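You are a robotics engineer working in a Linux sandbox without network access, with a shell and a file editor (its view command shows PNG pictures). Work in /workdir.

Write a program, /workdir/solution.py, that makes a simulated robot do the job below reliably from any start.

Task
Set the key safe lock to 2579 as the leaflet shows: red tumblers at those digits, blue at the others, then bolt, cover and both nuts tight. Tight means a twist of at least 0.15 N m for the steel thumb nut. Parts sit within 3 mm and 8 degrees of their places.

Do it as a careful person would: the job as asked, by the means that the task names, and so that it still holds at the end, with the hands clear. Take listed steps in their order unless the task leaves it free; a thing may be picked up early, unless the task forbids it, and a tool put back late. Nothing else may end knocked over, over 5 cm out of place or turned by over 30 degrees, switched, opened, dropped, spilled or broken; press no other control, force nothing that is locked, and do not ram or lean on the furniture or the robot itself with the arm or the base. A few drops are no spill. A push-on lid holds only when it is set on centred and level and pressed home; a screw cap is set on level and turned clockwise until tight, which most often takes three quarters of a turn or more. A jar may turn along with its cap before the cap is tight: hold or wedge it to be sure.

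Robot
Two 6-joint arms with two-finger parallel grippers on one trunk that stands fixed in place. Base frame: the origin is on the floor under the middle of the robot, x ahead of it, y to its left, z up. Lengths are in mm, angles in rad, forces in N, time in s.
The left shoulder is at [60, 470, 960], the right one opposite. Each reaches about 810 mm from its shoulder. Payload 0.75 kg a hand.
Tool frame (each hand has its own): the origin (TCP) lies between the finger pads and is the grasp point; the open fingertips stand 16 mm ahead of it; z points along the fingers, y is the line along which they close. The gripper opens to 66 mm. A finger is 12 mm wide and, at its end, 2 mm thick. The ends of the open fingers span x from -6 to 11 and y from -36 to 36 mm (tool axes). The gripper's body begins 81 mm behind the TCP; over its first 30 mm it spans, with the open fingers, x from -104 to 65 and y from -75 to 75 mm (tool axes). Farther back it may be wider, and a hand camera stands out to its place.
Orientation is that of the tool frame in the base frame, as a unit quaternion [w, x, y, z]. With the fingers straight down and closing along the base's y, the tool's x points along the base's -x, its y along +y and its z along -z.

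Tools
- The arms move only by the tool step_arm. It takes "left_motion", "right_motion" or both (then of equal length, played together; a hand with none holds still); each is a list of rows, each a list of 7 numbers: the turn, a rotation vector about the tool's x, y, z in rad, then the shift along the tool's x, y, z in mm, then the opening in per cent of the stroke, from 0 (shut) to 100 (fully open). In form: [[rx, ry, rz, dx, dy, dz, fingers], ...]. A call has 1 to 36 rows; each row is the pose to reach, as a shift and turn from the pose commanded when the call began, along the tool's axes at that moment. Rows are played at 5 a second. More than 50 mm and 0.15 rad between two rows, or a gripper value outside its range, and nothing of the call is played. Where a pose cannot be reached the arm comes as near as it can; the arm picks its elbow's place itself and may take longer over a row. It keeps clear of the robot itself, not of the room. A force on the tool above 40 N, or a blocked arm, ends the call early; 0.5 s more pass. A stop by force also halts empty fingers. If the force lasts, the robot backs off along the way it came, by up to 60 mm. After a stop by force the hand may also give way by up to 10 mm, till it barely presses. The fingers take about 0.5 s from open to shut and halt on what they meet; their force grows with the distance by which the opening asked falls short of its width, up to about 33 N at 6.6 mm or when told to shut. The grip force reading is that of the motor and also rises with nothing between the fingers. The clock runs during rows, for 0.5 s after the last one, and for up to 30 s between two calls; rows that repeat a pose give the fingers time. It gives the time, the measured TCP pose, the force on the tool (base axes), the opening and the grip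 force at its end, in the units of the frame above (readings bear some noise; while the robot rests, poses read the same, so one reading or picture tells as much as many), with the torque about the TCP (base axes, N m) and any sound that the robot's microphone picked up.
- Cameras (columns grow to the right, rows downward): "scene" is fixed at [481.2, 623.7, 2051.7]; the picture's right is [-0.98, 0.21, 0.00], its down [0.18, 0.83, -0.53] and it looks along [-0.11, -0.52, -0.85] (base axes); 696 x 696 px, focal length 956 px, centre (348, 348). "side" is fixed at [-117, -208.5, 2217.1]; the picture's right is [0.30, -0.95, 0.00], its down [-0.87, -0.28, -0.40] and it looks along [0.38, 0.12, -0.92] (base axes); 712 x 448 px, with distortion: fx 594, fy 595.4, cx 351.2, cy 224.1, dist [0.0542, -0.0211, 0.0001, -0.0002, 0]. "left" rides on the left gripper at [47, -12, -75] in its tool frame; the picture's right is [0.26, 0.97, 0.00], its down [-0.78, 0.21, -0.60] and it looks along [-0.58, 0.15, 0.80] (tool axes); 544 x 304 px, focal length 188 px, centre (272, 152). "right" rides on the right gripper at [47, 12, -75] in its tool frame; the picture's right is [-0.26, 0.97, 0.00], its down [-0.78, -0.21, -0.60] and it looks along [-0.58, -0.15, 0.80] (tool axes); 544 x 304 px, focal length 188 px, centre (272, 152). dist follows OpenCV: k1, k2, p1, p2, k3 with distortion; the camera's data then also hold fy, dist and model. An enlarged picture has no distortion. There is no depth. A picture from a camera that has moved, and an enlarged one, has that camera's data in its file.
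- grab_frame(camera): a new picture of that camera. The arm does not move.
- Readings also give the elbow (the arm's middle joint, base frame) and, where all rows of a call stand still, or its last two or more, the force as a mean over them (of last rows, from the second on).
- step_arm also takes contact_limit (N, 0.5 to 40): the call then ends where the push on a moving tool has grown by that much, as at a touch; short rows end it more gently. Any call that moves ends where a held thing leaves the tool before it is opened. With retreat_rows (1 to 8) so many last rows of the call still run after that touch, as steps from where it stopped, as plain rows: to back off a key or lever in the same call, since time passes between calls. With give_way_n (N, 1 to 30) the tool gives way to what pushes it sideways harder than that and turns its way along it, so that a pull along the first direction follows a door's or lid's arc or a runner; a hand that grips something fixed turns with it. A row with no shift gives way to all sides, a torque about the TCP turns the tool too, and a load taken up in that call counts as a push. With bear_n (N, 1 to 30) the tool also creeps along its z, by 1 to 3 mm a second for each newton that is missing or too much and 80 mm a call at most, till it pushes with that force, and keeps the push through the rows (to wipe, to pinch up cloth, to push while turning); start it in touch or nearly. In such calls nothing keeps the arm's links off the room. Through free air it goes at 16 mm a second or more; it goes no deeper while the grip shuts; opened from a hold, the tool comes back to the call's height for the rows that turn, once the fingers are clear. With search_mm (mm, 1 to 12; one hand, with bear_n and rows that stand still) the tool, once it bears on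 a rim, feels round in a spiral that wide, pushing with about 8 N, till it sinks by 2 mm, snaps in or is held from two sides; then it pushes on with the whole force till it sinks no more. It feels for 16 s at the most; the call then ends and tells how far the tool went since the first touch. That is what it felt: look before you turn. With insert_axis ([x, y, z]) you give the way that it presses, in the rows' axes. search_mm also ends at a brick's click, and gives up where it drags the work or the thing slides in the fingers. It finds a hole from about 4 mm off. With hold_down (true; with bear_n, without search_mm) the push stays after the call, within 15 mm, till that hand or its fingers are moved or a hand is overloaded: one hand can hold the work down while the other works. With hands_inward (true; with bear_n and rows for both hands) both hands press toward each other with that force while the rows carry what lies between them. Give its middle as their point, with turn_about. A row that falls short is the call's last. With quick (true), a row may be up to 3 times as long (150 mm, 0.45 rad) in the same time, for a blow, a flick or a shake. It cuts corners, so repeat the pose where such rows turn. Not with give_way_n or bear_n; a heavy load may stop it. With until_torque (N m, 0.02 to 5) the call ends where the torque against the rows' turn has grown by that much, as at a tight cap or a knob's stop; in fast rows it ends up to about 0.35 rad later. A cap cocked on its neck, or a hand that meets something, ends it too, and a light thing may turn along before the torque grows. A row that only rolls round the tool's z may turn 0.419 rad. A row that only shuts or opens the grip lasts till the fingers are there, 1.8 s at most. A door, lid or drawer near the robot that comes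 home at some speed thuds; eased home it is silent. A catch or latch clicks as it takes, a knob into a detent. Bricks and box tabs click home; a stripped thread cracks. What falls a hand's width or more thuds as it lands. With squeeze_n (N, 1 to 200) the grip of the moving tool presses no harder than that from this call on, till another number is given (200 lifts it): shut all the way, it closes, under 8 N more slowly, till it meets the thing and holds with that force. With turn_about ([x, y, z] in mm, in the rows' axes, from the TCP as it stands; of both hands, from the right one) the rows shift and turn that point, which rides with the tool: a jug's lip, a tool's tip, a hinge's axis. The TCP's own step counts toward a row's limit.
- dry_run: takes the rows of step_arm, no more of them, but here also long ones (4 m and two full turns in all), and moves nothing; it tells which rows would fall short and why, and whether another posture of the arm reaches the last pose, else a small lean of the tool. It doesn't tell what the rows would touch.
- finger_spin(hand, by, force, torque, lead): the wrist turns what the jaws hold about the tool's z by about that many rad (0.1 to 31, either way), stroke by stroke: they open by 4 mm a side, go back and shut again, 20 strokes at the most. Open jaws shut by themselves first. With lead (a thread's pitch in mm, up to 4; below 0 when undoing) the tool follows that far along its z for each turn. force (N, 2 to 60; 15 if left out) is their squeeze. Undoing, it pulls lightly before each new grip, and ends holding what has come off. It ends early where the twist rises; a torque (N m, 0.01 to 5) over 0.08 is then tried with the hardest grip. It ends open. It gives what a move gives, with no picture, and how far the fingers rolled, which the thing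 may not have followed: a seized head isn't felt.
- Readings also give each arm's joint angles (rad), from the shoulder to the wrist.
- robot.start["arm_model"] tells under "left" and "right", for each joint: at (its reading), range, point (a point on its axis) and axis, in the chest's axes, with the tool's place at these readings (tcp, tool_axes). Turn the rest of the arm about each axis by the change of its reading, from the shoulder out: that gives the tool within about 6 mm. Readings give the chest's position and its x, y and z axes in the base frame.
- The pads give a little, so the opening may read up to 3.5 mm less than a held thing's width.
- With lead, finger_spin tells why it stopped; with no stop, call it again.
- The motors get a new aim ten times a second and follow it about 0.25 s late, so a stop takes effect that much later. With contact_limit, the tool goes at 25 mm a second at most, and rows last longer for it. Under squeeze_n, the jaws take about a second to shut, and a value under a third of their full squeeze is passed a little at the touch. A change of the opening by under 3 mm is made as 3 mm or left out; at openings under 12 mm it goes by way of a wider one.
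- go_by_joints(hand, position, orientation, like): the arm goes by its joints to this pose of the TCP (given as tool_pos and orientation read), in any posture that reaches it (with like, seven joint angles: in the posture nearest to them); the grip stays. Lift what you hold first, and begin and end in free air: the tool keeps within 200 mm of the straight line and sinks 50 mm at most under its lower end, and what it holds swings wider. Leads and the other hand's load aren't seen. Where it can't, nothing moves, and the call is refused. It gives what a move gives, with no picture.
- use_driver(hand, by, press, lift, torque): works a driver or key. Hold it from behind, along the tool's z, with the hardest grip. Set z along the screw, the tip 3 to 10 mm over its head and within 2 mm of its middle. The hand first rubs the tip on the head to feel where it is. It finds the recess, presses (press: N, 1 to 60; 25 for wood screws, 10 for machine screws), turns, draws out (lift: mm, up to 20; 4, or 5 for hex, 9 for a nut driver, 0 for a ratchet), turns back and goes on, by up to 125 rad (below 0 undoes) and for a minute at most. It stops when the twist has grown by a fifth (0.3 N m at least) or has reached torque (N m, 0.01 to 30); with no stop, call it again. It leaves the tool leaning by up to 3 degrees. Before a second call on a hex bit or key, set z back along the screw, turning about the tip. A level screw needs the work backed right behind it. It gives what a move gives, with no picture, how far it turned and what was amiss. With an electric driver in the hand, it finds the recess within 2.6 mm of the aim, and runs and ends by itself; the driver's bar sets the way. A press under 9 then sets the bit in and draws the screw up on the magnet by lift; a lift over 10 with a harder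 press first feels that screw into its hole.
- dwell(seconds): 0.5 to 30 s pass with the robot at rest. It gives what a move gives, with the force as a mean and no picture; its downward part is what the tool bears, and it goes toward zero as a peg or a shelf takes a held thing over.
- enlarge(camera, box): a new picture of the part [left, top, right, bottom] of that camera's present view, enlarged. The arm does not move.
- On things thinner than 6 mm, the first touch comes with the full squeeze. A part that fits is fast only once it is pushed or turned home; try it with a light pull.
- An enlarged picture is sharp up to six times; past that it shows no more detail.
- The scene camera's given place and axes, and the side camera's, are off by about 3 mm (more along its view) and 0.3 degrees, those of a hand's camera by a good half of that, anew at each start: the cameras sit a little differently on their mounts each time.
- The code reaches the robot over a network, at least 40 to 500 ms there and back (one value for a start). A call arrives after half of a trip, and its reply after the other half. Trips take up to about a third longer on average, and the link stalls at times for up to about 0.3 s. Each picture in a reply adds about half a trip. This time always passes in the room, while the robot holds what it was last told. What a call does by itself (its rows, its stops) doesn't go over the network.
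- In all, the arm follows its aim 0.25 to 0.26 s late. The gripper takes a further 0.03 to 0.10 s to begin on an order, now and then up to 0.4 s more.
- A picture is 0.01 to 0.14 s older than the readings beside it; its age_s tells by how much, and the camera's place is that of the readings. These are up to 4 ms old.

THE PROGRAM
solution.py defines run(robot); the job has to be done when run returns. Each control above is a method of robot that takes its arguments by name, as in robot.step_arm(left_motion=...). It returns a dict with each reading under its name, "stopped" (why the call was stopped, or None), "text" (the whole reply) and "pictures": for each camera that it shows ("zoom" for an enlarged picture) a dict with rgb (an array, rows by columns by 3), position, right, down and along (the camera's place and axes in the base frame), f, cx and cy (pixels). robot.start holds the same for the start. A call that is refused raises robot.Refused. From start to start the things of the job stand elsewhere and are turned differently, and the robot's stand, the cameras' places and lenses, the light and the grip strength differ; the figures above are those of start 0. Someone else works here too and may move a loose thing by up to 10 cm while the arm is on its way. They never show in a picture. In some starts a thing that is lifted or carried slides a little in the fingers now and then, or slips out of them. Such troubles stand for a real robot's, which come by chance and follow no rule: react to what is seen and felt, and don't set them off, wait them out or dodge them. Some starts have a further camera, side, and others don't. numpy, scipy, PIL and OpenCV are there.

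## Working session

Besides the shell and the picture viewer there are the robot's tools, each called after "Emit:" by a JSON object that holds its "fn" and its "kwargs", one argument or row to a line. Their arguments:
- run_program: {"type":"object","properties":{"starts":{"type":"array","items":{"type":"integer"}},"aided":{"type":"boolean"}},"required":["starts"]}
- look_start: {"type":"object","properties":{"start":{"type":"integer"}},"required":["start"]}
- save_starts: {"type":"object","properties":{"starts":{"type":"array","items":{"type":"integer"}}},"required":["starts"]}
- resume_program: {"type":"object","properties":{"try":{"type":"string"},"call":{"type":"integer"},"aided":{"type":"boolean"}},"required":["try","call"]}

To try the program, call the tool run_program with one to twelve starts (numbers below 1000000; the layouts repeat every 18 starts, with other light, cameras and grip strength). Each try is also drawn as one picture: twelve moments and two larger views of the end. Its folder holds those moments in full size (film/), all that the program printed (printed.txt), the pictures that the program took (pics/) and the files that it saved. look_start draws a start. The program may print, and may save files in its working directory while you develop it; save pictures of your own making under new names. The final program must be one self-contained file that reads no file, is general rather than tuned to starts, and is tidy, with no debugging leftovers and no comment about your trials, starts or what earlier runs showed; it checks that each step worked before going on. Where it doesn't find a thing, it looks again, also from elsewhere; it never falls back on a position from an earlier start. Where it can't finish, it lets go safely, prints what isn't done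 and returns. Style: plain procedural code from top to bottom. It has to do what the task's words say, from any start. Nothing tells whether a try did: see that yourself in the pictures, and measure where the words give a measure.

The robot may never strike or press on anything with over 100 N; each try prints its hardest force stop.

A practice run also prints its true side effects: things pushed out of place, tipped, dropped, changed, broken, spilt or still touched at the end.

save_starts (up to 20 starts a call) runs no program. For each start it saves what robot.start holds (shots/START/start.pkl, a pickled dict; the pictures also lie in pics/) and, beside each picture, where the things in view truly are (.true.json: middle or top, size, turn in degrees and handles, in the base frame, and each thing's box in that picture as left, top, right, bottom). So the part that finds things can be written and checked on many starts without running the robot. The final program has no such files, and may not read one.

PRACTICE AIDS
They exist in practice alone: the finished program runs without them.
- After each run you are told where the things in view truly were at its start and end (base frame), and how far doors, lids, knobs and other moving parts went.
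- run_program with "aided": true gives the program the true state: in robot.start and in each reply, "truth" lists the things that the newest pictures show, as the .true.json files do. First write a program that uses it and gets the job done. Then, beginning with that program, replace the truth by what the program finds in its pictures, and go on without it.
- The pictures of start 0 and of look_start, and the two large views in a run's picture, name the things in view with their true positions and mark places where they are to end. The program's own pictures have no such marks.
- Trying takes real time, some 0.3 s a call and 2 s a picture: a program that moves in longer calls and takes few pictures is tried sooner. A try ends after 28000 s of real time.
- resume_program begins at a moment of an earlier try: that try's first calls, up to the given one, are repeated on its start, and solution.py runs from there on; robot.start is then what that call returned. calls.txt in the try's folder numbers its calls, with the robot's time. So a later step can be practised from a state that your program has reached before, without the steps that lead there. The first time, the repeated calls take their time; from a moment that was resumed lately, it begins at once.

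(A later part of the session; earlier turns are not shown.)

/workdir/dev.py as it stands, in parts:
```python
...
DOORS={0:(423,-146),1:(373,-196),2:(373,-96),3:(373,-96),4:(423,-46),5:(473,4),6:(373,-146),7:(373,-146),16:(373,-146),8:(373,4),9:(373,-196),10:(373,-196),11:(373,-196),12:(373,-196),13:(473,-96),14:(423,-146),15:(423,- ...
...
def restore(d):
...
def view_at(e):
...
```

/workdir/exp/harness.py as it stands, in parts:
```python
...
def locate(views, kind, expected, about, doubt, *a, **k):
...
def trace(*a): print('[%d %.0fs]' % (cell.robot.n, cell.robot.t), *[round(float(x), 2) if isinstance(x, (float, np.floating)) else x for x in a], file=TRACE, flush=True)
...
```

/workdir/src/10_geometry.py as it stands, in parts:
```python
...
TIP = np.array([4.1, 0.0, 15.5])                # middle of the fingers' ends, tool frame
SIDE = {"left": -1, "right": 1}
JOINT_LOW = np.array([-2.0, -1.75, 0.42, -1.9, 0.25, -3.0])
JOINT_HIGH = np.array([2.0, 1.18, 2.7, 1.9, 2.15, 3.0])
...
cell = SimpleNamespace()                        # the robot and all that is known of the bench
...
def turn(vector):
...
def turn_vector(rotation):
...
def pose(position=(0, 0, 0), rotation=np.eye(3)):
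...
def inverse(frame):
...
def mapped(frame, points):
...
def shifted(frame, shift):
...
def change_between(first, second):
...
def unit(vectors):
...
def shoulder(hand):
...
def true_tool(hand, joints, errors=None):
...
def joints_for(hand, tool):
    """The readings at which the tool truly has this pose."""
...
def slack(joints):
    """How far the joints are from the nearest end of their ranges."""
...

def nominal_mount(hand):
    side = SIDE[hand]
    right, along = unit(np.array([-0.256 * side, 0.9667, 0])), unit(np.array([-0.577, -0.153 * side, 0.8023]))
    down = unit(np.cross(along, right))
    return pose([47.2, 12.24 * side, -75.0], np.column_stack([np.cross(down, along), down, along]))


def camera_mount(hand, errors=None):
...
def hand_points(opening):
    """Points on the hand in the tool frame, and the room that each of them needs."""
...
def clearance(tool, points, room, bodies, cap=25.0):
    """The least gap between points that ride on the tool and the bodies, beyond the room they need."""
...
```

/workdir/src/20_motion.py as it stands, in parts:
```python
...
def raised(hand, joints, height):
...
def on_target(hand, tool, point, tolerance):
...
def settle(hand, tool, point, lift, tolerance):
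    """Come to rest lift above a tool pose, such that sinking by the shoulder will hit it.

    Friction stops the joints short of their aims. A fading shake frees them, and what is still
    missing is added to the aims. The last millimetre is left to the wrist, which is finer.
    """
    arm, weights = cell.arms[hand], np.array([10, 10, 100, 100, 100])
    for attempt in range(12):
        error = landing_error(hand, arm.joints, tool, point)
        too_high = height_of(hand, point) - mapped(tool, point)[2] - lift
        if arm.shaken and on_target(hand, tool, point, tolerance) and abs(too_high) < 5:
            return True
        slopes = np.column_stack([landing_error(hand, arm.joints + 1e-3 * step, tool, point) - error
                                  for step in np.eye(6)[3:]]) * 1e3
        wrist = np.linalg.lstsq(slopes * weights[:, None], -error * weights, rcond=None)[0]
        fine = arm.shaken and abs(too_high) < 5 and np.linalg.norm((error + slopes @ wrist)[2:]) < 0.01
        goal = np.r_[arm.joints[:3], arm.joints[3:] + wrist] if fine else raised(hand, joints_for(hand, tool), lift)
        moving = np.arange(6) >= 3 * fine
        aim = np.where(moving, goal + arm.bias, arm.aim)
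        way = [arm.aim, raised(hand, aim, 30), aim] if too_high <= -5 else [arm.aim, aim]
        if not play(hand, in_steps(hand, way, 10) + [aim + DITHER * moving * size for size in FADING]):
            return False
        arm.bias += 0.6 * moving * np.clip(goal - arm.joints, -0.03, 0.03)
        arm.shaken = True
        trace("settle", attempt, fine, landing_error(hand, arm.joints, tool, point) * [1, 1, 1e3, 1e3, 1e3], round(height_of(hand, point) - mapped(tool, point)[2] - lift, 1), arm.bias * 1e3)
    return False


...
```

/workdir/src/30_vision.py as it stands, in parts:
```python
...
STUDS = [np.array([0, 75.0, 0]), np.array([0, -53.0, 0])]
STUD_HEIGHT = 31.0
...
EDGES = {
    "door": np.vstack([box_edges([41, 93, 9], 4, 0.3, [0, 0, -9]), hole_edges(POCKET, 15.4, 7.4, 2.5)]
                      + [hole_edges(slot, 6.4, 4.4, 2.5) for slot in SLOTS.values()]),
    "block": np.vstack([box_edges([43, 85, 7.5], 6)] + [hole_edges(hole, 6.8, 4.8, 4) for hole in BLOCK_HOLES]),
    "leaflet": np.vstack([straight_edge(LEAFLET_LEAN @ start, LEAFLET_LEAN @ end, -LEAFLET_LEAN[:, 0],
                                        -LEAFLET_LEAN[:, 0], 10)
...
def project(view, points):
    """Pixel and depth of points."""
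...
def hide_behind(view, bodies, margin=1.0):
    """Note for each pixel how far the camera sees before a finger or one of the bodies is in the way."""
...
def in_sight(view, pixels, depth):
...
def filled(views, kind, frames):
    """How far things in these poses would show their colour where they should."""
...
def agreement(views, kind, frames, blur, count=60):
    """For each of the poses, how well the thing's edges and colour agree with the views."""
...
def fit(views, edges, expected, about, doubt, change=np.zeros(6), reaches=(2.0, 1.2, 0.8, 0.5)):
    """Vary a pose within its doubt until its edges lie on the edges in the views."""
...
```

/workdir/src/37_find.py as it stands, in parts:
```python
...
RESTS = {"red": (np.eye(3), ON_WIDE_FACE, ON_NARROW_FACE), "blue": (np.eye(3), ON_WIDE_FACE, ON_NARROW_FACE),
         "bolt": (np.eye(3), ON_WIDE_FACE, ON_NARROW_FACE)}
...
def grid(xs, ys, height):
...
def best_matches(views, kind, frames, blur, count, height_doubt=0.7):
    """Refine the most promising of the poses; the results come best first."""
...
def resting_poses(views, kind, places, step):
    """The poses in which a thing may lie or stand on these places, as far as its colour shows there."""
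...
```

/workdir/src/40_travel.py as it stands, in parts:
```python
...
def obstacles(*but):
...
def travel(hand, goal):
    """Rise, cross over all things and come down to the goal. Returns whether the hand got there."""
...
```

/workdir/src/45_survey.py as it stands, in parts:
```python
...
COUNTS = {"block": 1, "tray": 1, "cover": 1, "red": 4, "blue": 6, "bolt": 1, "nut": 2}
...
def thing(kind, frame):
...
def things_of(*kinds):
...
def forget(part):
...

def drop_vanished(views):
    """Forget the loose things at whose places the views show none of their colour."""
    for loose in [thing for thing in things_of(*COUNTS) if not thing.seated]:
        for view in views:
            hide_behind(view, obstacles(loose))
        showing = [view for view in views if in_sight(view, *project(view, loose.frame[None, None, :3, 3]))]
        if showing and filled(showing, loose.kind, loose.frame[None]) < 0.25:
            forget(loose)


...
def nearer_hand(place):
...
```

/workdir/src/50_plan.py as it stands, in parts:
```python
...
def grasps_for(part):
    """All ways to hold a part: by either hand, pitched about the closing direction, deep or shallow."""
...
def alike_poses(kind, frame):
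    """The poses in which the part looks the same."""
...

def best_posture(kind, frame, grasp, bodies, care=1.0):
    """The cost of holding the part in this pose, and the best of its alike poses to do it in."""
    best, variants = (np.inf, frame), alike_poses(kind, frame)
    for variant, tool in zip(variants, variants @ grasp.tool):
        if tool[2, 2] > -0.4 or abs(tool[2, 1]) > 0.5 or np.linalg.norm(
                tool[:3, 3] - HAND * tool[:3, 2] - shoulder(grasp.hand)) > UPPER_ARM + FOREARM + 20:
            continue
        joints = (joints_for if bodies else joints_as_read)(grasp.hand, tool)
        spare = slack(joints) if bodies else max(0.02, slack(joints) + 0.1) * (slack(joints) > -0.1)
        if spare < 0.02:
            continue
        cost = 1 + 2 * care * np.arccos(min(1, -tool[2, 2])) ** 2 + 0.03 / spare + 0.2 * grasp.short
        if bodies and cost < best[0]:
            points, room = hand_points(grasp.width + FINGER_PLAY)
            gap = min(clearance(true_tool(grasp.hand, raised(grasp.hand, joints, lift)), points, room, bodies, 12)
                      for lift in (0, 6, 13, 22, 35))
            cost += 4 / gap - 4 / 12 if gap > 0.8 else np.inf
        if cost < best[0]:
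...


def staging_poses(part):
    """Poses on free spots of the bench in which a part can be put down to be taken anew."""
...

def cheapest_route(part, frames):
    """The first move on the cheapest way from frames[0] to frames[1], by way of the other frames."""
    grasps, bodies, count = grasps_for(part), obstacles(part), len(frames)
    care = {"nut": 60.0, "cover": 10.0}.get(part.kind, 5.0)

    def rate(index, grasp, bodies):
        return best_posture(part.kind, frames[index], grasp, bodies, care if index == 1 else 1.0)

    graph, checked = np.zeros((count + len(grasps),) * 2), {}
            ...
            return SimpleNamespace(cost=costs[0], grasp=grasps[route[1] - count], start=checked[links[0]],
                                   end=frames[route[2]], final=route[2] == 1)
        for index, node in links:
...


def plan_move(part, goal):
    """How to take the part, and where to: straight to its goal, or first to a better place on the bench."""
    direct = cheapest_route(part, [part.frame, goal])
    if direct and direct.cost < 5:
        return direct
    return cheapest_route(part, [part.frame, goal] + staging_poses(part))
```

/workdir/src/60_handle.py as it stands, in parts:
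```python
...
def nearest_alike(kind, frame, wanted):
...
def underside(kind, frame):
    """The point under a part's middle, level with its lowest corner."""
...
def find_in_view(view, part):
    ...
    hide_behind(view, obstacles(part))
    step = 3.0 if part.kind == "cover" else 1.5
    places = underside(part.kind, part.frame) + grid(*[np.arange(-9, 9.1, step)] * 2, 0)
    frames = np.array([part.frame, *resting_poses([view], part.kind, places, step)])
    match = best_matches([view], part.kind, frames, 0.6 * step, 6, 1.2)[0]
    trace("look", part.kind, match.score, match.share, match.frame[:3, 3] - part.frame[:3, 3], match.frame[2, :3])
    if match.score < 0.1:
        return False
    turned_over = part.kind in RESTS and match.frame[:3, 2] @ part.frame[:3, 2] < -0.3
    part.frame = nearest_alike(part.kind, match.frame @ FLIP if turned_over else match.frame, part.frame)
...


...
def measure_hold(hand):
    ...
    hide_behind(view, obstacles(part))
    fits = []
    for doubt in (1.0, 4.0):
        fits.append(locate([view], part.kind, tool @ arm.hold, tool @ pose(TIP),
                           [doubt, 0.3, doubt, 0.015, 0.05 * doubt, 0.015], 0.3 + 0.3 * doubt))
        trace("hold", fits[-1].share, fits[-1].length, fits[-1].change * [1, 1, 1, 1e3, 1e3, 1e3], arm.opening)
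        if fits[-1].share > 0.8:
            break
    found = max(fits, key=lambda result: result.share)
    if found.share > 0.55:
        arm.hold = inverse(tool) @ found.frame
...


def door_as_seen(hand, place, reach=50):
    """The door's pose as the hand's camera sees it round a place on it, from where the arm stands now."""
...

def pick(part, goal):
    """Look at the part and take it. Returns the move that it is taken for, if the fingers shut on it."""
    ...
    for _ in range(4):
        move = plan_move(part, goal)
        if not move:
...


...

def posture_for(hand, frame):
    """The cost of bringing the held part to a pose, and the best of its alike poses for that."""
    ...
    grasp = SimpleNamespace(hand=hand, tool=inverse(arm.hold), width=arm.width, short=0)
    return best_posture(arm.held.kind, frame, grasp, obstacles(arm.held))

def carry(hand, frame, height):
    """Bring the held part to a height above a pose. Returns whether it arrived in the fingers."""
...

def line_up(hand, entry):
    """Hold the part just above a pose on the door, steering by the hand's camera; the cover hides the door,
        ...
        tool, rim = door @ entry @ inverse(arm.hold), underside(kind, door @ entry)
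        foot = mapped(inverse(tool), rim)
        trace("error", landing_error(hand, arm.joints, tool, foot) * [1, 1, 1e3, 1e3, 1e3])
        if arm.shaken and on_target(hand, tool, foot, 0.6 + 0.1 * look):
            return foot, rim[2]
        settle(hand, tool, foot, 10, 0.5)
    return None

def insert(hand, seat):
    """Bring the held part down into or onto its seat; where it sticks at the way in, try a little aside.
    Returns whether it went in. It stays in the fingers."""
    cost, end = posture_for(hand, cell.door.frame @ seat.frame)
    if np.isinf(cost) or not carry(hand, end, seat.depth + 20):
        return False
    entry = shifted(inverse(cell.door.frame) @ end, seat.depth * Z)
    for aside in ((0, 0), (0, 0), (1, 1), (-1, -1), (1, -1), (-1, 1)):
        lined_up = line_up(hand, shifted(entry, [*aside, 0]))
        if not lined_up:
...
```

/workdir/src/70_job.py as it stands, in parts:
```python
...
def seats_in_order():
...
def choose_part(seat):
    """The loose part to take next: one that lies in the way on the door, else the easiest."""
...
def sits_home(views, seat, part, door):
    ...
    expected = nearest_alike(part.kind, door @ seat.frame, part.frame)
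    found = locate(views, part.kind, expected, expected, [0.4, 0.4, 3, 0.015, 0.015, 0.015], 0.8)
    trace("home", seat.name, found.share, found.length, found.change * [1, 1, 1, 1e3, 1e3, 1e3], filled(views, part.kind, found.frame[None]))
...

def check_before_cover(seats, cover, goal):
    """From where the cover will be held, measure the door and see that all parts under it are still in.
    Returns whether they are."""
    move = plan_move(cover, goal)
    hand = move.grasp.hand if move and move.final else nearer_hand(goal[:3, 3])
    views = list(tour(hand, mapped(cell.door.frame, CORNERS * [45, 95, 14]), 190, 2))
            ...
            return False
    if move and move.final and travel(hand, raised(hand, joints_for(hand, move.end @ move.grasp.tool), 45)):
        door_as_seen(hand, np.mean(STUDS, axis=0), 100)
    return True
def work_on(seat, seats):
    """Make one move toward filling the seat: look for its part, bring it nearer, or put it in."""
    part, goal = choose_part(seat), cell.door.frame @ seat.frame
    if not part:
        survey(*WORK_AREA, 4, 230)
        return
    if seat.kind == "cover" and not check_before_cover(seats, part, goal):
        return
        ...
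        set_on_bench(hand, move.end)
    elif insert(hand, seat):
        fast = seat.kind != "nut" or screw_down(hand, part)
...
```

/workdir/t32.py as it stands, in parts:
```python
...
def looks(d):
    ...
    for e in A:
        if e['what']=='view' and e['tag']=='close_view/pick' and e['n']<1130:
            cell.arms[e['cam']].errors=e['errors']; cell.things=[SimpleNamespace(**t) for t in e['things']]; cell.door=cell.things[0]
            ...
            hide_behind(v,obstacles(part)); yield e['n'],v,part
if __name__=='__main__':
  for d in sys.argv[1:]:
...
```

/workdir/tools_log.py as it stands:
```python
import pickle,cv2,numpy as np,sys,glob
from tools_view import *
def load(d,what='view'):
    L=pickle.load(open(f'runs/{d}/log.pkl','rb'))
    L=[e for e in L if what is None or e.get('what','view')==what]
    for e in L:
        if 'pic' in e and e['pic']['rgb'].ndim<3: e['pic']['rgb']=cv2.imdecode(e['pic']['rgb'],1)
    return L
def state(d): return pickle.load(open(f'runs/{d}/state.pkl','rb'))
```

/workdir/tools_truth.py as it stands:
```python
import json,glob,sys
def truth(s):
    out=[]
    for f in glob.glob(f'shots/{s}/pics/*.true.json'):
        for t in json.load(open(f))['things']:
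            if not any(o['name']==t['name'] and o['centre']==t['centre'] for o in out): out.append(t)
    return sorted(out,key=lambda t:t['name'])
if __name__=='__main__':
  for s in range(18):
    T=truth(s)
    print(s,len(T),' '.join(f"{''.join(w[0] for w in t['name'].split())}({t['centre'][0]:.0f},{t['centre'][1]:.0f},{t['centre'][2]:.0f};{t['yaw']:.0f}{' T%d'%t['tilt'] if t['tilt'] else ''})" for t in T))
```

```bash
cd /workdir && cat > t33.py <<'E'
from dev import *
import sys,time
def holds(d):
    A=load(d,None); restore(d); prev=None
    for e in A:
        if e['what']=='view' and e['tag']=='close_view/pick': prev=None
        if e['what']=='view' and e['tag']=='close_view/measure_hold':
            cell.arms[e['cam']].errors=e['errors']; cell.things=[SimpleNamespace(**t) for t in e['things']]; cell.door=cell.things[0]
            v=view_at(e); hide_behind(v,[])
            tool=v.frame@inverse(camera_mount(e['cam']))
            yield e['n'],v,tool,e['held'],prev is None
            prev=1
def m1(v,kind,tool,hold):
    fits=[]
    for doubt in (1.0,4.0):
        fits.append(locate([v],kind,tool@hold,tool@pose(TIP),[doubt,0.3,doubt,0.015,0.05*doubt,0.015],0.3+0.3*doubt))
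        if fits[-1].share>.8: break
    return max(fits,key=lambda r:r.share)
def m2(v,kind,tool,hold):
    fits=[fit([v],EDGES[kind],tool@hold,tool@pose(TIP),np.array([.5,.3,.5,.015,.015,.015]),reaches=(.6,.5,.4))]
    for doubt in (1.0,4.0):
        if fits[-1].share>.88: break
        fits.append(locate([v],kind,tool@hold,tool@pose(TIP),[doubt,0.3,doubt,0.015,0.05*doubt,0.015],0.3+0.3*doubt,6))
    r=max(fits,key=lambda r:r.share); r.k=len(fits); return r
if __name__=='__main__':
  for d in sys.argv[1:]:
    for n,v,tool,(kind,hold),first in holds(d):
        if first: h0=h=hold; print('--',kind,'pitch %.0f'%np.degrees(np.arccos(min(1,abs(hold[2,2])))))
        r=m2(v,kind,tool,h); h=inverse(tool)@r.frame
        c=change_between(h0,h); foot=mapped(h,[0,0,-14])-mapped(h0,[0,0,-14])
        print(n,r.k,'%.2f %.0f'%(r.share,r.length),foot,(turn_vector(h[:3,:3]@h0[:3,:3].T)*1e3).round())
E
python t33.py 019_start11 019_start13
```

```text
-- red pitch 0
96 1 0.97 46 [ 0.08  0.04 -0.08] [-3.  6.  1.]
104 1 0.91 47 [ 0.19  0.1  -0.17] [-5.  9.  2.]
110 1 0.93 46 [ 0.23 -0.04 -0.16] [-1. 12. -0.]
114 1 0.98 49 [ 0.2  -0.01 -0.15] [-2. 12. -1.]
-- red pitch 0
142 1 0.98 50 [-0.55  0.42  0.23] [ -8. -11.   3.]
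147 1 0.93 48 [-0.47  0.54  0.22] [-11.  -6.   6.]
153 1 0.88 46 [-0.54  0.38  0.32] [-7. -7.  5.]
157 1 0.88 46 [-0.53  0.4   0.33] [-7. -7.  7.]
163 1 0.95 51 [-0.6   0.24  0.5 ] [-1. -6.  3.]
166 1 0.95 48 [-0.57  0.32  0.52] [-4. -4.  5.]
-- red pitch 1
194 1 0.95 46 [-0.49 -0.21  0.09] [13. -5. -3.]
201 1 0.93 45 [-0.54 -0.08  0.25] [12. -4. -1.]
-- red pitch 0
231 1 0.95 48 [-0.06 -0.08 -0.13] [ 7.  3. -1.]
-- red pitch 0
258 2 1.00 49 [-0.73 -0.12 -0.35] [ 5. -1. -0.]
263 1 1.00 49 [-0.75 -0.05 -0.23] [ 4.  2. -0.]
269 1 1.00 49 [-0.75 -0.02 -0.15] [3. 4. 1.]
-- blue pitch 0
295 1 0.96 54 [0.41 0.43 0.04] [-16.   6.   3.]
304 1 0.96 54 [ 0.33  0.38 -0.01] [-22.   0.   9.]
307 1 0.92 54 [ 0.34  0.39 -0.04] [-25.  -1.  14.]
313 1 0.98 58 [ 0.23  0.26 -0.19] [-22.  -3.  16.]
323 1 0.98 58 [ 0.16  0.2  -0.21] [-18.   1.  10.]
326 1 0.98 57 [-0.15  0.14 -0.18] [-19. -10.  12.]
-- blue pitch 0
353 1 0.93 48 [ 0.54 -0.03 -0.06] [-3. 15.  3.]
363 1 0.98 56 [0.61 0.05 0.03] [-8.  8.  1.]
368 1 0.98 56 [ 0.68  0.11 -0.17] [-14.  11.   4.]
-- blue pitch 0
394 1 0.97 46 [0.25 0.2  0.03] [-6.  4.  4.]
397 1 0.93 45 [0.36 0.32 0.  ] [-12.   6.   2.]
403 1 0.98 51 [ 0.34  0.19 -0.08] [-10.   7.  -0.]
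410 1 0.98 48 [ 0.38  0.21 -0.11] [-13.   6.  -1.]
416 1 0.90 46 [ 0.39  0.14 -0.16] [-12.   6.  -3.]
426 1 0.91 47 [ 0.39  0.17 -0.18] [-14.   5.  -2.]
433 1 0.95 47 [ 0.32  0.05 -0.27] [-10.   4.   1.]
-- blue pitch 10
478 1 0.98 51 [0.45 0.73 0.11] [-19.  13.  -2.]
489 2 0.93 51 [0.46 0.77 0.09] [-24.  -1.  -4.]
-- blue pitch 20
535 2 1.00 17 [-0.38  0.   -0.33] [-0.  9.  1.]
543 1 1.00 17 [-0.37  0.   -0.35] [-1.  9.  1.]
547 1 1.00 17 [-0.37  0.   -0.38] [-1.  9.  1.]
551 1 1.00 18 [-0.36  0.01 -0.39] [-1.  9.  2.]
560 1 1.00 17 [-0.36  0.   -0.42] [-1.  9.  1.]
563 1 1.00 17 [-0.35  0.   -0.45] [-0.  8.  0.]
-- blue pitch 5
614 1 0.94 36 [-0.09  0.07  0.11] [ 1. -1. -6.]
624 1 0.97 39 [-0.05  0.1   0.06] [ 0.  3. -5.]
638 3 1.00 40 [-0.71 -0.13  1.88] [ 5. 21. -2.]
641 1 0.91 36 [-0.76 -0.13  1.99] [ 5. 15. -4.]
645 1 1.00 41 [-0.39 -0.16  2.29] [ 4. 11. -1.]
-- red pitch 10
98 1 0.89 49 [0.99 0.04 0.23] [-6.  9.  2.]
104 1 0.94 53 [1.09 0.15 0.15] [-12.  11.   5.]
-- red pitch 20
177 2 1.00 43 [-1.87 -0.08  0.16] [  1. -37.  -0.]
-- red pitch 0
206 2 0.89 39 [-1.46  0.1   0.21] [-1. -9. -6.]
212 1 0.94 39 [-1.32  0.23  0.16] [-4. -3. -4.]
-- red pitch 5
246 2 0.93 47 [ 1.08  0.07 -0.05] [ 1. -1. -8.]
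-- red pitch 5
275 2 0.89 50 [1.14 0.04 0.21] [-6. 14.  6.]
281 1 0.89 51 [1.18 0.03 0.18] [-9. 14.  5.]
-- red pitch 0
307 1 0.98 47 [-0.27 -0.15  0.23] [ 3. -5. -1.]
-- red pitch 5
335 1 0.95 51 [-0.19 -0.14 -0.22] [ 2.  2. -7.]
341 1 0.89 47 [-0.16 -0.11 -0.23] [  1.   3. -14.]
-- blue pitch 25
372 1 1.00 17 [ 0.25 -0.    0.16] [-1. -2.  1.]
-- blue pitch 25
400 1 1.00 16 [ 0.09  0.   -0.02] [ 0. -1. -1.]
404 1 0.92 14 [ 0.15  0.   -0.11] [ 1. -1. -2.]
-- blue pitch 5
450 1 0.90 42 [ 0.57 -0.1   0.27] [ 3.  7. -0.]
457 1 0.90 42 [ 0.59 -0.08  0.29] [-1.  7. -2.]
-- blue pitch 14
494 1 0.97 36 [ 0.46 -0.34  0.03] [5. 8. 4.]
500 1 0.97 36 [ 0.45 -0.42  0.02] [6. 8. 5.]
-- blue pitch 5
547 1 0.93 46 [ 0.11 -0.11  0.18] [ 5. -4.  2.]
-- blue pitch 4
573 1 0.93 47 [-0.12  0.22  0.04] [-8.  1. -2.]
580 1 0.93 48 [-0.2   0.16 -0.05] [-11.  -1.  -1.]
594 3 0.95 45 [ 0.13  0.12 -2.17] [-10.  -9.  -4.]
608 2 0.92 42 [ 0.06  0.04 -1.83] [-9.  3. -5.]
622 2 0.94 39 [-0.54 -0.29 -2.39] [-3.  9. -2.]
633 3 0.90 45 [-4.29 -0.5  -8.21] [-12.  54.  -1.]
648 2 0.98 56 [-4.69 -0.93 -9.46] [-17.  74.   9.]
-- blue pitch 11
702 1 0.90 34 [ 0.42 -0.13  0.36] [ 2. -0.  2.]
-- blue pitch 5
734 1 0.97 45 [-0.27 -0.32 -0.01] [ 8. -6. -9.]
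744 1 0.97 45 [-0.34 -0.28 -0.11] [ 7. -3. -9.]
-- blue pitch 0
776 1 0.93 51 [-0.1   0.02  0.2 ] [ -1.  -2. -12.]
780 1 0.98 52 [-0.16  0.01  0.33] [ -2.  -2. -18.]
-- blue pitch 5
873 1 0.96 52 [-0.25  0.23  0.07] [-1. -9. 10.]
-- blue pitch 5
900 1 1.00 54 [-0.17 -0.21  0.2 ] [ 4. -3. -7.]
903 1 0.98 54 [-0.14 -0.23  0.24] [ 6. -2. -6.]
906 1 0.96 53 [-0.13 -0.09  0.23] [-4. -3. -9.]
-- bolt pitch 0
954 1 0.99 119 [ 0.27 -0.25 -0.11] [  4.   4. -10.]
958 1 1.00 123 [ 0.39 -0.29 -0.5 ] [ 5. -1. -7.]
-- cover pitch 0
990 1 0.91 252 [ 0.16 -0.1   0.24] [-2.  3.  3.]
1003 2 0.89 262 [ 1.55  0.97 -0.68] [-42.  74.   5.]
1005 2 0.92 264 [ 2.78  0.57 -0.5 ] [-30. 144.  -2.]
1018 3 0.97 267 [ 7.07  0.44 -1.72] [-15. 174.   3.]
1026 2 0.99 291 [ 8.83  0.9  -1.89] [-30. 230.  -3.]
1039 2 0.97 278 [ 9.7   0.74 -2.02] [-25. 259.  -1.]
1047 2 0.99 280 [10.88  0.4  -1.93] [-16. 310. -11.]
-- cover pitch 0
1099 1 0.93 255 [ 0.14 -0.11  0.09] [-1.  5. -1.]
1110 1 0.95 255 [ 0.59 -0.11 -0.07] [-1.  1.  0.]
-- nut pitch 5
1140 3 0.88 80 [-0.06  0.01 -1.39] [  1. -25.  -0.]
1151 3 0.88 82 [-0.12 -0.07 -1.46] [  3. -30.   1.]
1154 1 0.92 86 [ 0.04 -0.11 -1.64] [  7. -28.   1.]
1162 3 0.87 81 [ 0.24 -0.13 -1.78] [  9. -24.   1.]
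1166 1 0.89 83 [ 0.17 -0.18 -1.71] [ 11. -24.   2.]
1180 3 0.87 81 [ 0.11 -0.15 -1.86] [ 10. -28.   1.]
1184 3 0.88 80 [ 0.04 -0.16 -2.  ] [  9. -33.   1.]
-- nut pitch 10
1226 1 0.88 80 [ 0.05 -0.05 -0.03] [ 1. -6.  1.]
1229 2 0.90 79 [-0.06 -0.07 -0.23] [  6. -16.   1.]
-- nut pitch 10
1277 3 0.80 70 [-0.01 -0.12 -0.21] [ 3. -6.  1.]
-- nut pitch 1
1309 3 0.82 76 [-0.24 -0.   -0.85] [  2. -23.  -0.]
1313 3 0.81 75 [-0.12  0.08 -0.93] [  2. -23.  -1.]
-- nut pitch 5
1383 3 0.86 80 [ 0.17 -0.07 -0.41] [  0. -10.   1.]
-- nut pitch 0
1410 3 0.87 82 [-0.19 -0.01 -0.4 ] [ 1. -9. -0.]
1415 3 0.87 82 [-0.29 -0.   -0.55] [  1. -16.  -0.]
```

```bash
cd /workdir && cp -r src old/src_2 && python - <<'E'
def sub(p,a,b,n=1):
    s=open(p).read(); assert s.count(a)>=1,(p,a); 
    if n==1: assert s.count(a)==1,(p,a,s.count(a))
    open(p,'w').write(s.replace(a,b))
import builtins
open('ed.py','w').write('''def sub(p,a,b,n=1):
    p='src/'+[f for f in __import__('os').listdir('src') if f.startswith(p)][0]
    s=open(p).read(); assert s.count(a)==n,(p,a,s.count(a))
    open(p,'w').write(s.replace(a,b))
''')
E
python - <<'E'
from ed import sub
sub('10','JOINT_LOW = np.array([-2.0, -1.75, 0.42,','JOINT_LOW = np.array([-2.0, -1.75, 0.45,')
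sub('10','''def nominal_mount(hand):''','''def within_reach(hand, tool, point):
    """The tool pose, leaned a little about one of its points where the arm would be stretched too far."""
    pivot = mapped(tool, point)
    lean = pose(pivot, turn(0.005 * unit(np.cross(pivot - shoulder(hand), Z)))) @ pose(-pivot)
    for _ in range(10):
        if joints_for(hand, tool)[2] < JOINT_LOW[2] - 0.04:
            tool = lean @ tool
    return tool


def nominal_mount(hand):''')
sub('20','''    for attempt in range(12):
        error''','''    for attempt in range(10 if slack(joints_for(hand, tool)) > -0.1 else 0):
        error''')
sub('20','''        arm.bias += 0.6 * moving * np.clip(goal - arm.joints, -0.03, 0.03)''','''        arm.bias = np.clip(arm.bias + 0.6 * moving * np.clip(goal - arm.joints, -0.03, 0.03), -0.035, 0.035)''')
# planning at the way in
sub('50','''def best_posture(kind, frame, grasp, bodies, care=1.0):
    """The cost of holding the part in this pose, and the best of its alike poses to do it in."""
    best, variants = (np.inf, frame), alike_poses(kind, frame)
    for variant, tool in zip(variants, variants @ grasp.tool):''','''def best_posture(kind, frame, grasp, bodies, care=1.0, depth=0.0):
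    """The cost of holding the part in this pose, and the best of its alike poses to do it in.
    A part that goes into a seat is lined up depth above it."""
    best, variants = (np.inf, frame), alike_poses(kind, frame)
    for variant, tool in zip(variants, pose(depth * Z) @ variants @ grasp.tool):''')
sub('50','''            gap = min(clearance(true_tool(grasp.hand, raised(grasp.hand, joints, lift)), points, room, bodies, 12)
                      for lift in (0, 6, 13, 22, 35))''','''            gap = min(clearance(true_tool(grasp.hand, raised(grasp.hand, joints, lift)), points, room, bodies, 12)
                      for lift in np.array([0, 6, 13, 22, 35]) - depth)''')
sub('50','''def cheapest_route(part, frames):
    """The first move on the cheapest way from frames[0] to frames[1], by way of the other frames."""
    grasps, bodies, count = grasps_for(part), obstacles(part), len(frames)
    care = {"nut": 60.0, "cover": 10.0}.get(part.kind, 5.0)

    def rate(index, grasp, bodies):
        return best_posture(part.kind, frames[index], grasp, bodies, care if index == 1 else 1.0)
''','''def cheapest_route(part, seat, stops):
    """The first move on the cheapest way of a part to its seat, by way of any of the stops."""
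    frames = [part.frame, cell.door.frame @ seat.frame] + stops
    grasps, bodies, count = grasps_for(part), obstacles(part), len(frames)
    care = {"nut": 60.0, "cover": 10.0}.get(part.kind, 5.0)

    def rate(index, grasp, bodies):
        if index != 1:
            return best_posture(part.kind, frames[index], grasp, bodies)
        cost, variant = best_posture(part.kind, frames[index], grasp, bodies, care, seat.depth)
        seen_end_on = unit(mapped(grasp.tool, nominal_mount(grasp.hand)[:3, 3]))[2] > 0.97
        return cost + 0.5 * (seen_end_on and part.kind in RESTS), variant
''')
sub('50','''def plan_move(part, goal):
    """How to take the part, and where to: straight to its goal, or first to a better place on the bench."""
    direct = cheapest_route(part, [part.frame, goal])
    if direct and direct.cost < 5:
        return direct
    return cheapest_route(part, [part.frame, goal] + staging_poses(part))''','''def plan_move(part, seat):
    """How to take the part, and where to: straight to its seat, or first to a better place on the bench."""
    direct = cheapest_route(part, seat, [])
    return direct if direct and direct.cost < 5 else cheapest_route(part, seat, staging_poses(part))''')
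sub('60','def pick(part, goal):','def pick(part, seat):')
sub('60','move = plan_move(part, goal)','move = plan_move(part, seat)')
sub('60','''def posture_for(hand, frame):''','''def posture_for(hand, frame, depth=0.0):''')
sub('60','''grasp, obstacles(arm.held))''','''grasp, obstacles(arm.held), depth=depth)''')
sub('60','''    cost, end = posture_for(hand, cell.door.frame @ seat.frame)
    if np.isinf(cost) or not carry(hand, end, seat.depth + 20):
        return False
    entry = shifted(inverse(cell.door.frame) @ end, seat.depth * Z)
''','''    end = nearest_alike(seat.kind, cell.door.frame @ seat.frame, planned)
    if not carry(hand, shifted(end, seat.depth * Z), 20):
        return False
    entry = shifted(inverse(cell.door.frame) @ end, seat.depth * Z)
''')
sub('60','def insert(hand, seat):','def insert(hand, seat, planned):')
sub('60','''def posture_for(hand, frame, depth=0.0):''','''def posture_for(hand, frame):''')
sub('60','''grasp, obstacles(arm.held), depth=depth)''','''grasp, obstacles(arm.held))''')
sub('50','''                                   end=frames[route[2]], final=route[2] == 1)''','''                                   end=checked[links[1]], final=route[2] == 1)''')
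sub('60','''        foot = mapped(inverse(tool), rim)
''','''        foot = mapped(inverse(tool), rim)
        tool = within_reach(hand, tool, foot)
''')
sub('60','''        if arm.shaken and on_target(hand, tool, foot, 0.6 + 0.1 * look):
            return foot, rim[2]
        settle(hand, tool, foot, 10, 0.5)''','''        if arm.shaken and on_target(hand, tool, foot, 0.7 + 0.1 * look):
            return foot, rim[2]
        settle(hand, tool, foot, 10, 0.6)''')
# close look
sub('60','''    step = 3.0 if part.kind == "cover" else 1.5
    places = underside(part.kind, part.frame) + grid(*[np.arange(-9, 9.1, step)] * 2, 0)
    frames = np.array([part.frame, *resting_poses([view], part.kind, places, step)])
    match = best_matches([view], part.kind, frames, 0.6 * step, 6, 1.2)[0]
    trace("look", part.kind, match.score, match.share, match.frame[:3, 3] - part.frame[:3, 3], match.frame[2, :3])
    if match.score < 0.1:
        return False
''','''    doubt, step = [2.5, 2.5, 1, 0.006, 0.006, 0.08], 3.0 if part.kind == "cover" else 1.5
    match = locate([view], part.kind, part.frame, pose(part.frame[:3, 3]), doubt, 1.0, 6)
    if match.share < 0.8:
        places = underside(part.kind, part.frame) + grid(*[np.arange(-9, 9.1, step)] * 2, 0)
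        for guess in best_matches([view], part.kind, resting_poses([view], part.kind, places, step), 0.6 * step, 3):
            other = locate([view], part.kind, guess.frame, pose(guess.frame[:3, 3]), doubt, 1.0, 6)
            match = other if other.share > match.share + 0.05 else match
    trace("look", part.kind, match.share, match.length, filled([view], part.kind, match.frame[None]), match.frame[:3, 3] - part.frame[:3, 3], match.frame[2, :3])
    if match.share < 0.6 or filled([view], part.kind, match.frame[None]) < 0.2:
        return False
''')
sub('60','''    fits = []
    for doubt in (1.0, 4.0):
        fits.append(locate([view], part.kind, tool @ arm.hold, tool @ pose(TIP),
                           [doubt, 0.3, doubt, 0.015, 0.05 * doubt, 0.015], 0.3 + 0.3 * doubt))
        trace("hold", fits[-1].share, fits[-1].length, fits[-1].change * [1, 1, 1, 1e3, 1e3, 1e3], arm.opening)
        if fits[-1].share > 0.8:
            break
    found = max(fits, key=lambda result: result.share)
''','''    expected, pivot = tool @ arm.hold, tool @ pose(TIP)
    found = fit([view], EDGES[part.kind], expected, pivot, np.repeat([0.5, 0.012], 3), reaches=(0.6, 0.5, 0.4))
    for slide in (1.0, 4.0):
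        if found.share < 0.88:
            other = locate([view], part.kind, expected, pivot, [slide, 0.3, slide, 0.015, 0.05 * slide, 0.015],
                           0.3 + 0.3 * slide, 6)
            found = other if other.share > found.share + 0.05 else found
    trace("hold", found.share, found.length, found.change * [1, 1, 1, 1e3, 1e3, 1e3], arm.opening)
''')
sub('70','[0.4, 0.4, 3, 0.015, 0.015, 0.015], 0.8)','[0.4, 0.4, len(views), 0.015, 0.015, 0.015], 0.8)')
sub('70','''def check_before_cover(seats, cover, goal):''','''def check_before_cover(seats, cover, cover_seat):''')
sub('70','''    move = plan_move(cover, goal)
    hand = move.grasp.hand if move and move.final else nearer_hand(goal[:3, 3])''','''    move = plan_move(cover, cover_seat)
    hand = move.grasp.hand if move and move.final else nearer_hand(cell.door.frame[:3, 3])''')
sub('70','''    if move and move.final and travel(hand, raised(hand, joints_for(hand, move.end @ move.grasp.tool), 45)):
        door_as_seen(hand, np.mean(STUDS, axis=0), 100)''','''    if move and move.final:
        travel(hand, raised(hand, joints_for(hand, shifted(move.end, STUD_HEIGHT * Z) @ move.grasp.tool), 12))
        door_as_seen(hand, np.mean(STUDS, axis=0), 100)''')
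sub('70','''    part, goal = choose_part(seat), cell.door.frame @ seat.frame
''','''    part = choose_part(seat)
''')
sub('70','check_before_cover(seats, part, goal)','check_before_cover(seats, part, seat)')
sub('70','pick(part, goal)','pick(part, seat)')
sub('70','elif insert(hand, seat):','elif insert(hand, seat, move.end):')
sub('45','''def drop_vanished(views):
    """Forget the loose things at whose places the views show none of their colour."""
    for loose in [thing for thing in things_of(*COUNTS) if not thing.seated]:
        for view in views:
            hide_behind(view, obstacles(loose))
        showing = [view for view in views if in_sight(view, *project(view, loose.frame[None, None, :3, 3]))]
        if showing and filled(showing, loose.kind, loose.frame[None]) < 0.25:
            forget(loose)''','''def drop_vanished(views, xs, ys):
    """Forget those loose things in this part of the bench at whose places the views show nothing like them."""
    for loose in [thing for thing in things_of(*COUNTS) if not thing.seated]:
        x, y, _ = mapped(inverse(cell.origin), loose.frame[:3, 3])
        for view in views:
            hide_behind(view, obstacles(loose))
        showing = [view for view in views if in_sight(view, *project(view, loose.frame[None, None, :3, 3]))]
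        if (showing and xs[0] + 8 < x < xs[1] - 8 and ys[0] + 8 < y < ys[1] - 8
                and agreement(showing, loose.kind, [loose.frame], 2.0) < 0.05):
            trace("vanished", loose.kind, x, y)
            forget(loose)''')
sub('45','    drop_vanished(views)\n','    drop_vanished(views, xs, ys)\n')
E
sed -n '/^def set_on_bench/,/^def work_in/p' src/60_handle.py; cat t23.py
```

```text
def set_on_bench(hand, wanted=None):
    """Put the held part down in the wanted pose or, failing that, on any free spot of the bench."""
    arm = cell.arms[hand]
    part = arm.held
    cost, end = (np.inf, None) if wanted is None else posture_for(hand, wanted)
    if np.isinf(cost):
        cost, end = min((posture_for(hand, frame) for frame in [part.frame, *staging_poses(part)]),
                        key=lambda option: option[0])
    if carry(hand, end, 25):
        measure_hold(hand)
        tool = end @ inverse(arm.hold)
        settle(hand, tool, mapped(inverse(tool), underside(part.kind, end)), 15, 1.5)
    if holding(hand):
        lower(hand, mapped(arm.hold @ inverse(end), underside(part.kind, end)), underside(part.kind, end)[2] - 3, 7)
    let_go(hand)
    part.frame = shifted(part.frame, Z * (underside(part.kind, end) - underside(part.kind, part.frame)))


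def work_in(hand, foot, height):
from dev import *
import time,sys
def goal_of(kind,d):
    return cell.door.frame@pose({'bolt':POCKET,'cover':np.array([0,11,8.]),'nutA':STUDS[0]+23.5*Z,'nutB':STUDS[1]+23.5*Z}[d] if d not in SLOTS else SLOTS[d])
LEAF={10:(75,12),12:(80,12),17:(78,4),13:(100,120),6:(97,53)}
for s in map(int,sys.argv[1:]) if sys.argv[1:] else range(18):
    fresh(); cell.door=thing('door',pose([*DOORS[s],933]))
    for a in cell.arms.values(): a.ready=True
    lx,ly=LEAF.get(s,(95,30))
    cell.things=[cell.door,thing('leaflet',cell.door.frame@pose([lx,ly,-28])),thing('neighbour',cell.door.frame)]+true_things(s)
    if not things_of('tray'): cell.things.append(thing('tray',cell.door.frame@pose([45,446,-6],turn(Z*.087))))
    out=[];t0=time.time()
    for kind,ds in (('red','2579'),('blue','134680'),('bolt',['bolt']),('cover',['cover']),('nut',['nutA','nutB'])):
        for d in ds:
            P=[p for p in things_of(kind) if not p.seated]
            if not P: out.append(d+':none'); continue
            g=goal_of(kind,d); D=[(m.cost if m else 99,i) for i,p in enumerate(P) for m in [cheapest_route(p,[p.frame,g])]]
            p=P[min(D)[1]]; txt=''
            for k in range(5):
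                m=plan_move(p,g)
                if not m: txt+='FAIL'; break
                end=best_posture(kind,m.end,m.grasp,obstacles(p))[1]
                lean=lambda f:np.degrees(np.arccos(min(1,-(f@m.grasp.tool)[2,2])))
                txt+='%s%d/%.0f>%.0f%s'%(m.grasp.hand[0].upper(),m.grasp.width,lean(m.start),lean(end),'' if m.final else '(%.0f,%.0f%s)'%(*(end-cell.door.frame)[:2,3],'' if end[2,2]>.9 else 'L'))
                if m.cost>7: txt+='!%.0f'%m.cost
                p.frame=end
                if m.final: p.seated=True; break
            out.append(d+':'+txt)
    print(s,'%.0fs'%(time.time()-t0),' '.join(out),flush=True)
```

```bash
cd /workdir && python - <<'E'
from ed import sub
sub('60','''def line_up(hand, entry):''','''def line_up(hand, entry, depth):''')
sub('60','''        tool = within_reach(hand, tool, foot)
''','''        tool = within_reach(hand, tool, foot)
        if clearance(shifted(tool, -depth * Z), *hand_points(arm.width + 5), obstacles(arm.held)) < -1:
            return None
''')
sub('60','line_up(hand, shifted(entry, [*aside, 0]))','line_up(hand, shifted(entry, [*aside, 0]), seat.depth)')
s=open('t23.py').read()
s=s.replace("cell.door=thing('door',pose([*DOORS[s],933]))","cell.door=thing('door',pose([*DOORS[s],933])); cell.origin=cell.door.frame")
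a=s.index("    for kind,ds in"); b=s.index("    print(s,")
s=s[:a]+'''    for seat in seats_in_order():
            kind,d=seat.kind,seat.name.split()[-1][:3]
            p=choose_part(seat); txt=''
            if not p: out.append(d+':none'); continue
            for k in range(5):
                m=plan_move(p,seat)
                if not m: txt+='FAIL'; break
                end=m.end
                lean=lambda f:np.degrees(np.arccos(min(1,-(f@m.grasp.tool)[2,2])))
                txt+='%s%d/%.0f>%.0f%s'%(m.grasp.hand[0].upper(),m.grasp.width,lean(m.start),lean(end),'' if m.final else '(%.0f,%.0f%s)'%(*(end-cell.door.frame)[:2,3],'' if end[2,2]>.9 else 'L'))
                if m.cost>7: txt+='!%.0f'%m.cost
                p.frame=end
                if m.final: p.seated=True; break
            out.append(d+':'+txt)
'''+s[b:]
open('t23.py','w').write(s)
E
(python t23.py 0 1 2 3 4 5 6 7 8 > /tmp/a.txt & python t23.py 9 10 11 12 13 14 15 16 17 > /tmp/b.txt; wait; cat /tmp/a.txt /tmp/b.txt)
```

```text
0 17s 2:R12/15>15 5:R12/0>0 7:L12/0>0(-94,190)R8/5>5 9:L8/10>10(-77,202)R8/10>10 1:R12/5>5 3:R12/0>0 4:R12/15>15 6:L12/20>20(-71,118)R12/5>5 8:L8/5>5(-71,118)R12/0>0 0:L12/5>5(-71,118)R12/0>0 bol:R30/0>0 cov:R14/15>15 nut:R22/0>0 nut:R22/0>0
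1 16s 2:R12/0>0 5:R12/5>5 7:L8/10>10(-95,118)R8/0>0 9:R8/20>20 1:R12/0>0 3:R8/0>0 4:R12/15>15 6:R12/5>5 8:L8/30>30(-95,118)R12/0>0 0:L12/0>0(-95,214)R12/0>0 bol:R30/0>0 cov:R14/0>0 nut:R22/0>0 nut:R22/0>0
2 18s 2:R12/0>0 5:R12/15>15 7:L8/25>25(-95,106)R12/0>0 9:L8/0>0(-95,106)R12/0>0 1:R8/10>10 3:R12/0>0 4:R12/5>5 6:L12/0>0(-86,106)R12/5>5 8:L12/20>20 0:L12/0>0(-86,106)R12/0>0 bol:R30/0>0 cov:R14/0>0 nut:R22/0>0 nut:R22/0>0
3 16s 2:L12/20>20 5:L8/10>10(-95,10)R12/0>0 7:L12/15>15 9:L8/0>0(-90,142)R12/0>0 1:R12/5>5 3:R12/0>0 4:R12/0>0 6:L8/20>20 8:L12/20>20 0:L12/0>0(-90,118)R12/0>0 bol:R30/0>0 cov:R14/0>0 nut:R22/0>0 nut:R22/0>0
4 64s 2:L12/20>20 5:L8/0>0(-94,34)R12/0>0 7:L12/10>10 9:L28/0>0(-94,142L)!10R8/38>52(-82,-110)!7R8/0>0 1:R12/25>25 3:R12/10>10 4:L8/0>0(-92,46)R12/5>5 6:L8/10>10 8:L12/20>20 0:L8/5>5(-92,70)R12/0>0 bol:R30/0>0 cov:R14/5>5 nut:R22/20>20!18 nut:R22/0>0
5 23s 2:L12/20>20 5:L12/35>35!8 7:L12/10>10 9:L12/20>20 1:L8/20>20(-95,10)!12R12/40>40!10 3:L12/25>25 4:L12/30>30 6:L8/5>5 8:L12/20>20 0:L12/25>25 bol:R30/5>5 cov:R14/30>30!9 nut:R22/0>0(-60,-122)!10L22/30>30(96,298)!8L22/5>5 nut:R22/10>10
6 91s 2:R8/0>0 5:R12/15>15 7:R8/15>15 9:L12/0>0(-95,142)R8/0>0 1:R12/0>0 3:R12/5>5 4:L8/0>0(-95,130)R12/0>0 6:L8/5>5(-95,142)R12/5>5 8:L12/0>0(-95,154)R12/0>0 0:L28/23>23(-84,106L)!13L8/45>45(-84,46)!7R12/0>0 bol:R30/0>0 cov:R14/0>0 nut:R22/0>0 nut:R22/0>0
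7 23s 2:R12/5>5 5:L8/0>0(-90,178)R12/0>0 7:L8/0>0(-90,178)R8/0>0 9:L8/0>0(-90,178)R8/0>0 1:R12/0>0 3:L8/5>5(-84,106)R12/0>0 4:L8/0>0(-84,166)R12/0>0 6:R8/10>10 8:L8/0>0(-84,154)R12/0>0 0:L12/0>0(-84,154)R12/0>0 bol:R30/0>0 cov:R14/0>0 nut:R22/0>0 nut:R22/0>0
8 29s 2:L12/0>0 5:L12/15>15 7:L12/0>0 9:L8/45>45(-94,-98)!8R12/0>0 1:L12/0>0 3:L12/5>5 4:L12/10>10 6:L12/0>0 8:L12/0>0 0:L12/5>5 bol:R30/0>0 cov:R14/10>10 nut:R22/0>0(-93,22)L22/0>0 nut:R22/0>0
9 23s 2:R12/0>0 5:R12/5>5 7:L8/10>10(-95,118)R8/0>0 9:L12/45>45(-95,118)!10R8/0>0 1:R12/5>5 3:R12/0>0 4:R12/10>10 6:R12/5>5 8:R12/20>20 0:L12/0>0(-95,190)R12/0>0 bol:R30/0>0 cov:R14/0>0 nut:R22/0>0 nut:R22/0>0
10 37s 2:R12/0>0 5:R12/0>0 7:R8/0>0 9:L12/30>30(-10,142)R8/0>0 1:R12/5>5 3:R12/0>0 4:R12/5>5 6:L8/5>5(-50,226)R12/5>5 8:L8/5>5(-14,190)R12/0>0 0:R12/30>60(-86,82)!8R12/0>0 bol:R30/0>0 cov:R14/0>0 nut:R22/0>0 nut:R22/0>0
11 13s 2:R12/0>0 5:R12/0>0 7:R8/0>0 9:L8/0>0(-94,190)R8/0>0 1:R12/0>0 3:R12/0>0 4:R12/0>0 6:R12/10>10 8:R12/20>20 0:R12/5>5 bol:R30/0>0 cov:R14/0>0 nut:R22/0>0 nut:R22/0>0
12 44s 2:R12/0>0 5:R12/5>5 7:L8/0>0(-95,166)R8/0>0 9:L8/5>5(-95,166)R8/0>0 1:R12/0>0 3:R12/0>0 4:R12/5>5 6:R12/15>15 8:L12/10>10(-60,118)R12/0>0 0:L12/0>0(84,274L)!10L12/38>52(-60,118)!8R12/0>0 bol:R30/0>0 cov:R14/0>0 nut:R22/0>0 nut:R22/0>0
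13 22s 2:R8/10>10 5:L8/20>20(-95,34)R12/0>0 7:L12/5>5(-95,94)R12/5>5 9:L12/5>5(-95,94)R12/0>0 1:R12/30>30 3:L12/25>25(-95,70)R12/10>10 4:R12/15>15 6:L8/5>5(-95,118)R12/10>10 8:L8/10>10(-95,70)R12/0>0 0:L12/10>10(-95,70)R12/0>0 bol:R30/0>0 cov:R14/5>5 nut:R22/15>15!12 nut:R22/0>0
14 19s 2:R12/0>0 5:R8/15>15 7:L12/0>0(-95,130)R8/0>0 9:L8/0>0(-95,130)R8/0>0 1:R12/20>20 3:R12/0>0 4:L12/5>5(-95,142)R12/0>0 6:R12/15>15 8:R12/5>5 0:L8/5>5(-82,106)R12/0>0 bol:R30/0>0 cov:R14/0>0 nut:R22/0>0 nut:R22/0>0
15 15s 2:R12/0>0 5:R12/0>0 7:R8/0>0 9:L8/25>25(-40,214)R8/0>0 1:R12/10>10 3:R12/0>0 4:R12/0>0 6:R12/0>0 8:L8/25>25(-75,238)R12/0>0 0:L8/5>5(-75,286)R12/0>0 bol:R30/0>0 cov:R14/0>0 nut:R22/0>0 nut:R22/0>0
16 19s 2:R12/5>5 5:R12/20>20 7:L12/0>0(-83,106)R8/0>0 9:L12/0>0(-83,106)R8/0>0 1:R12/0>0 3:R12/20>20 4:R12/15>15 6:L12/0>0(-76,130)R12/5>5 8:L12/0>0(-76,130)R12/0>0 0:L8/0>0(-76,130)R12/0>0 bol:R30/0>0 cov:R14/15>15 nut:R22/0>0 nut:R22/0>0
17 19s 2:L12/20>20(-95,142)R8/5>5 5:R12/10>10 7:L12/5>5(-95,154)R8/5>5 9:L8/10>10(-95,166)R8/5>5 1:R12/5>5 3:L12/15>15(-95,106)R12/0>0 4:L8/10>10(-95,106)R12/0>0 6:R12/15>15 8:L8/25>25(-95,82)R12/0>0 0:L12/15>15(-95,94)R12/0>0 bol:R30/0>0 cov:R14/0>0 nut:R22/5>5 nut:R22/0>0
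```

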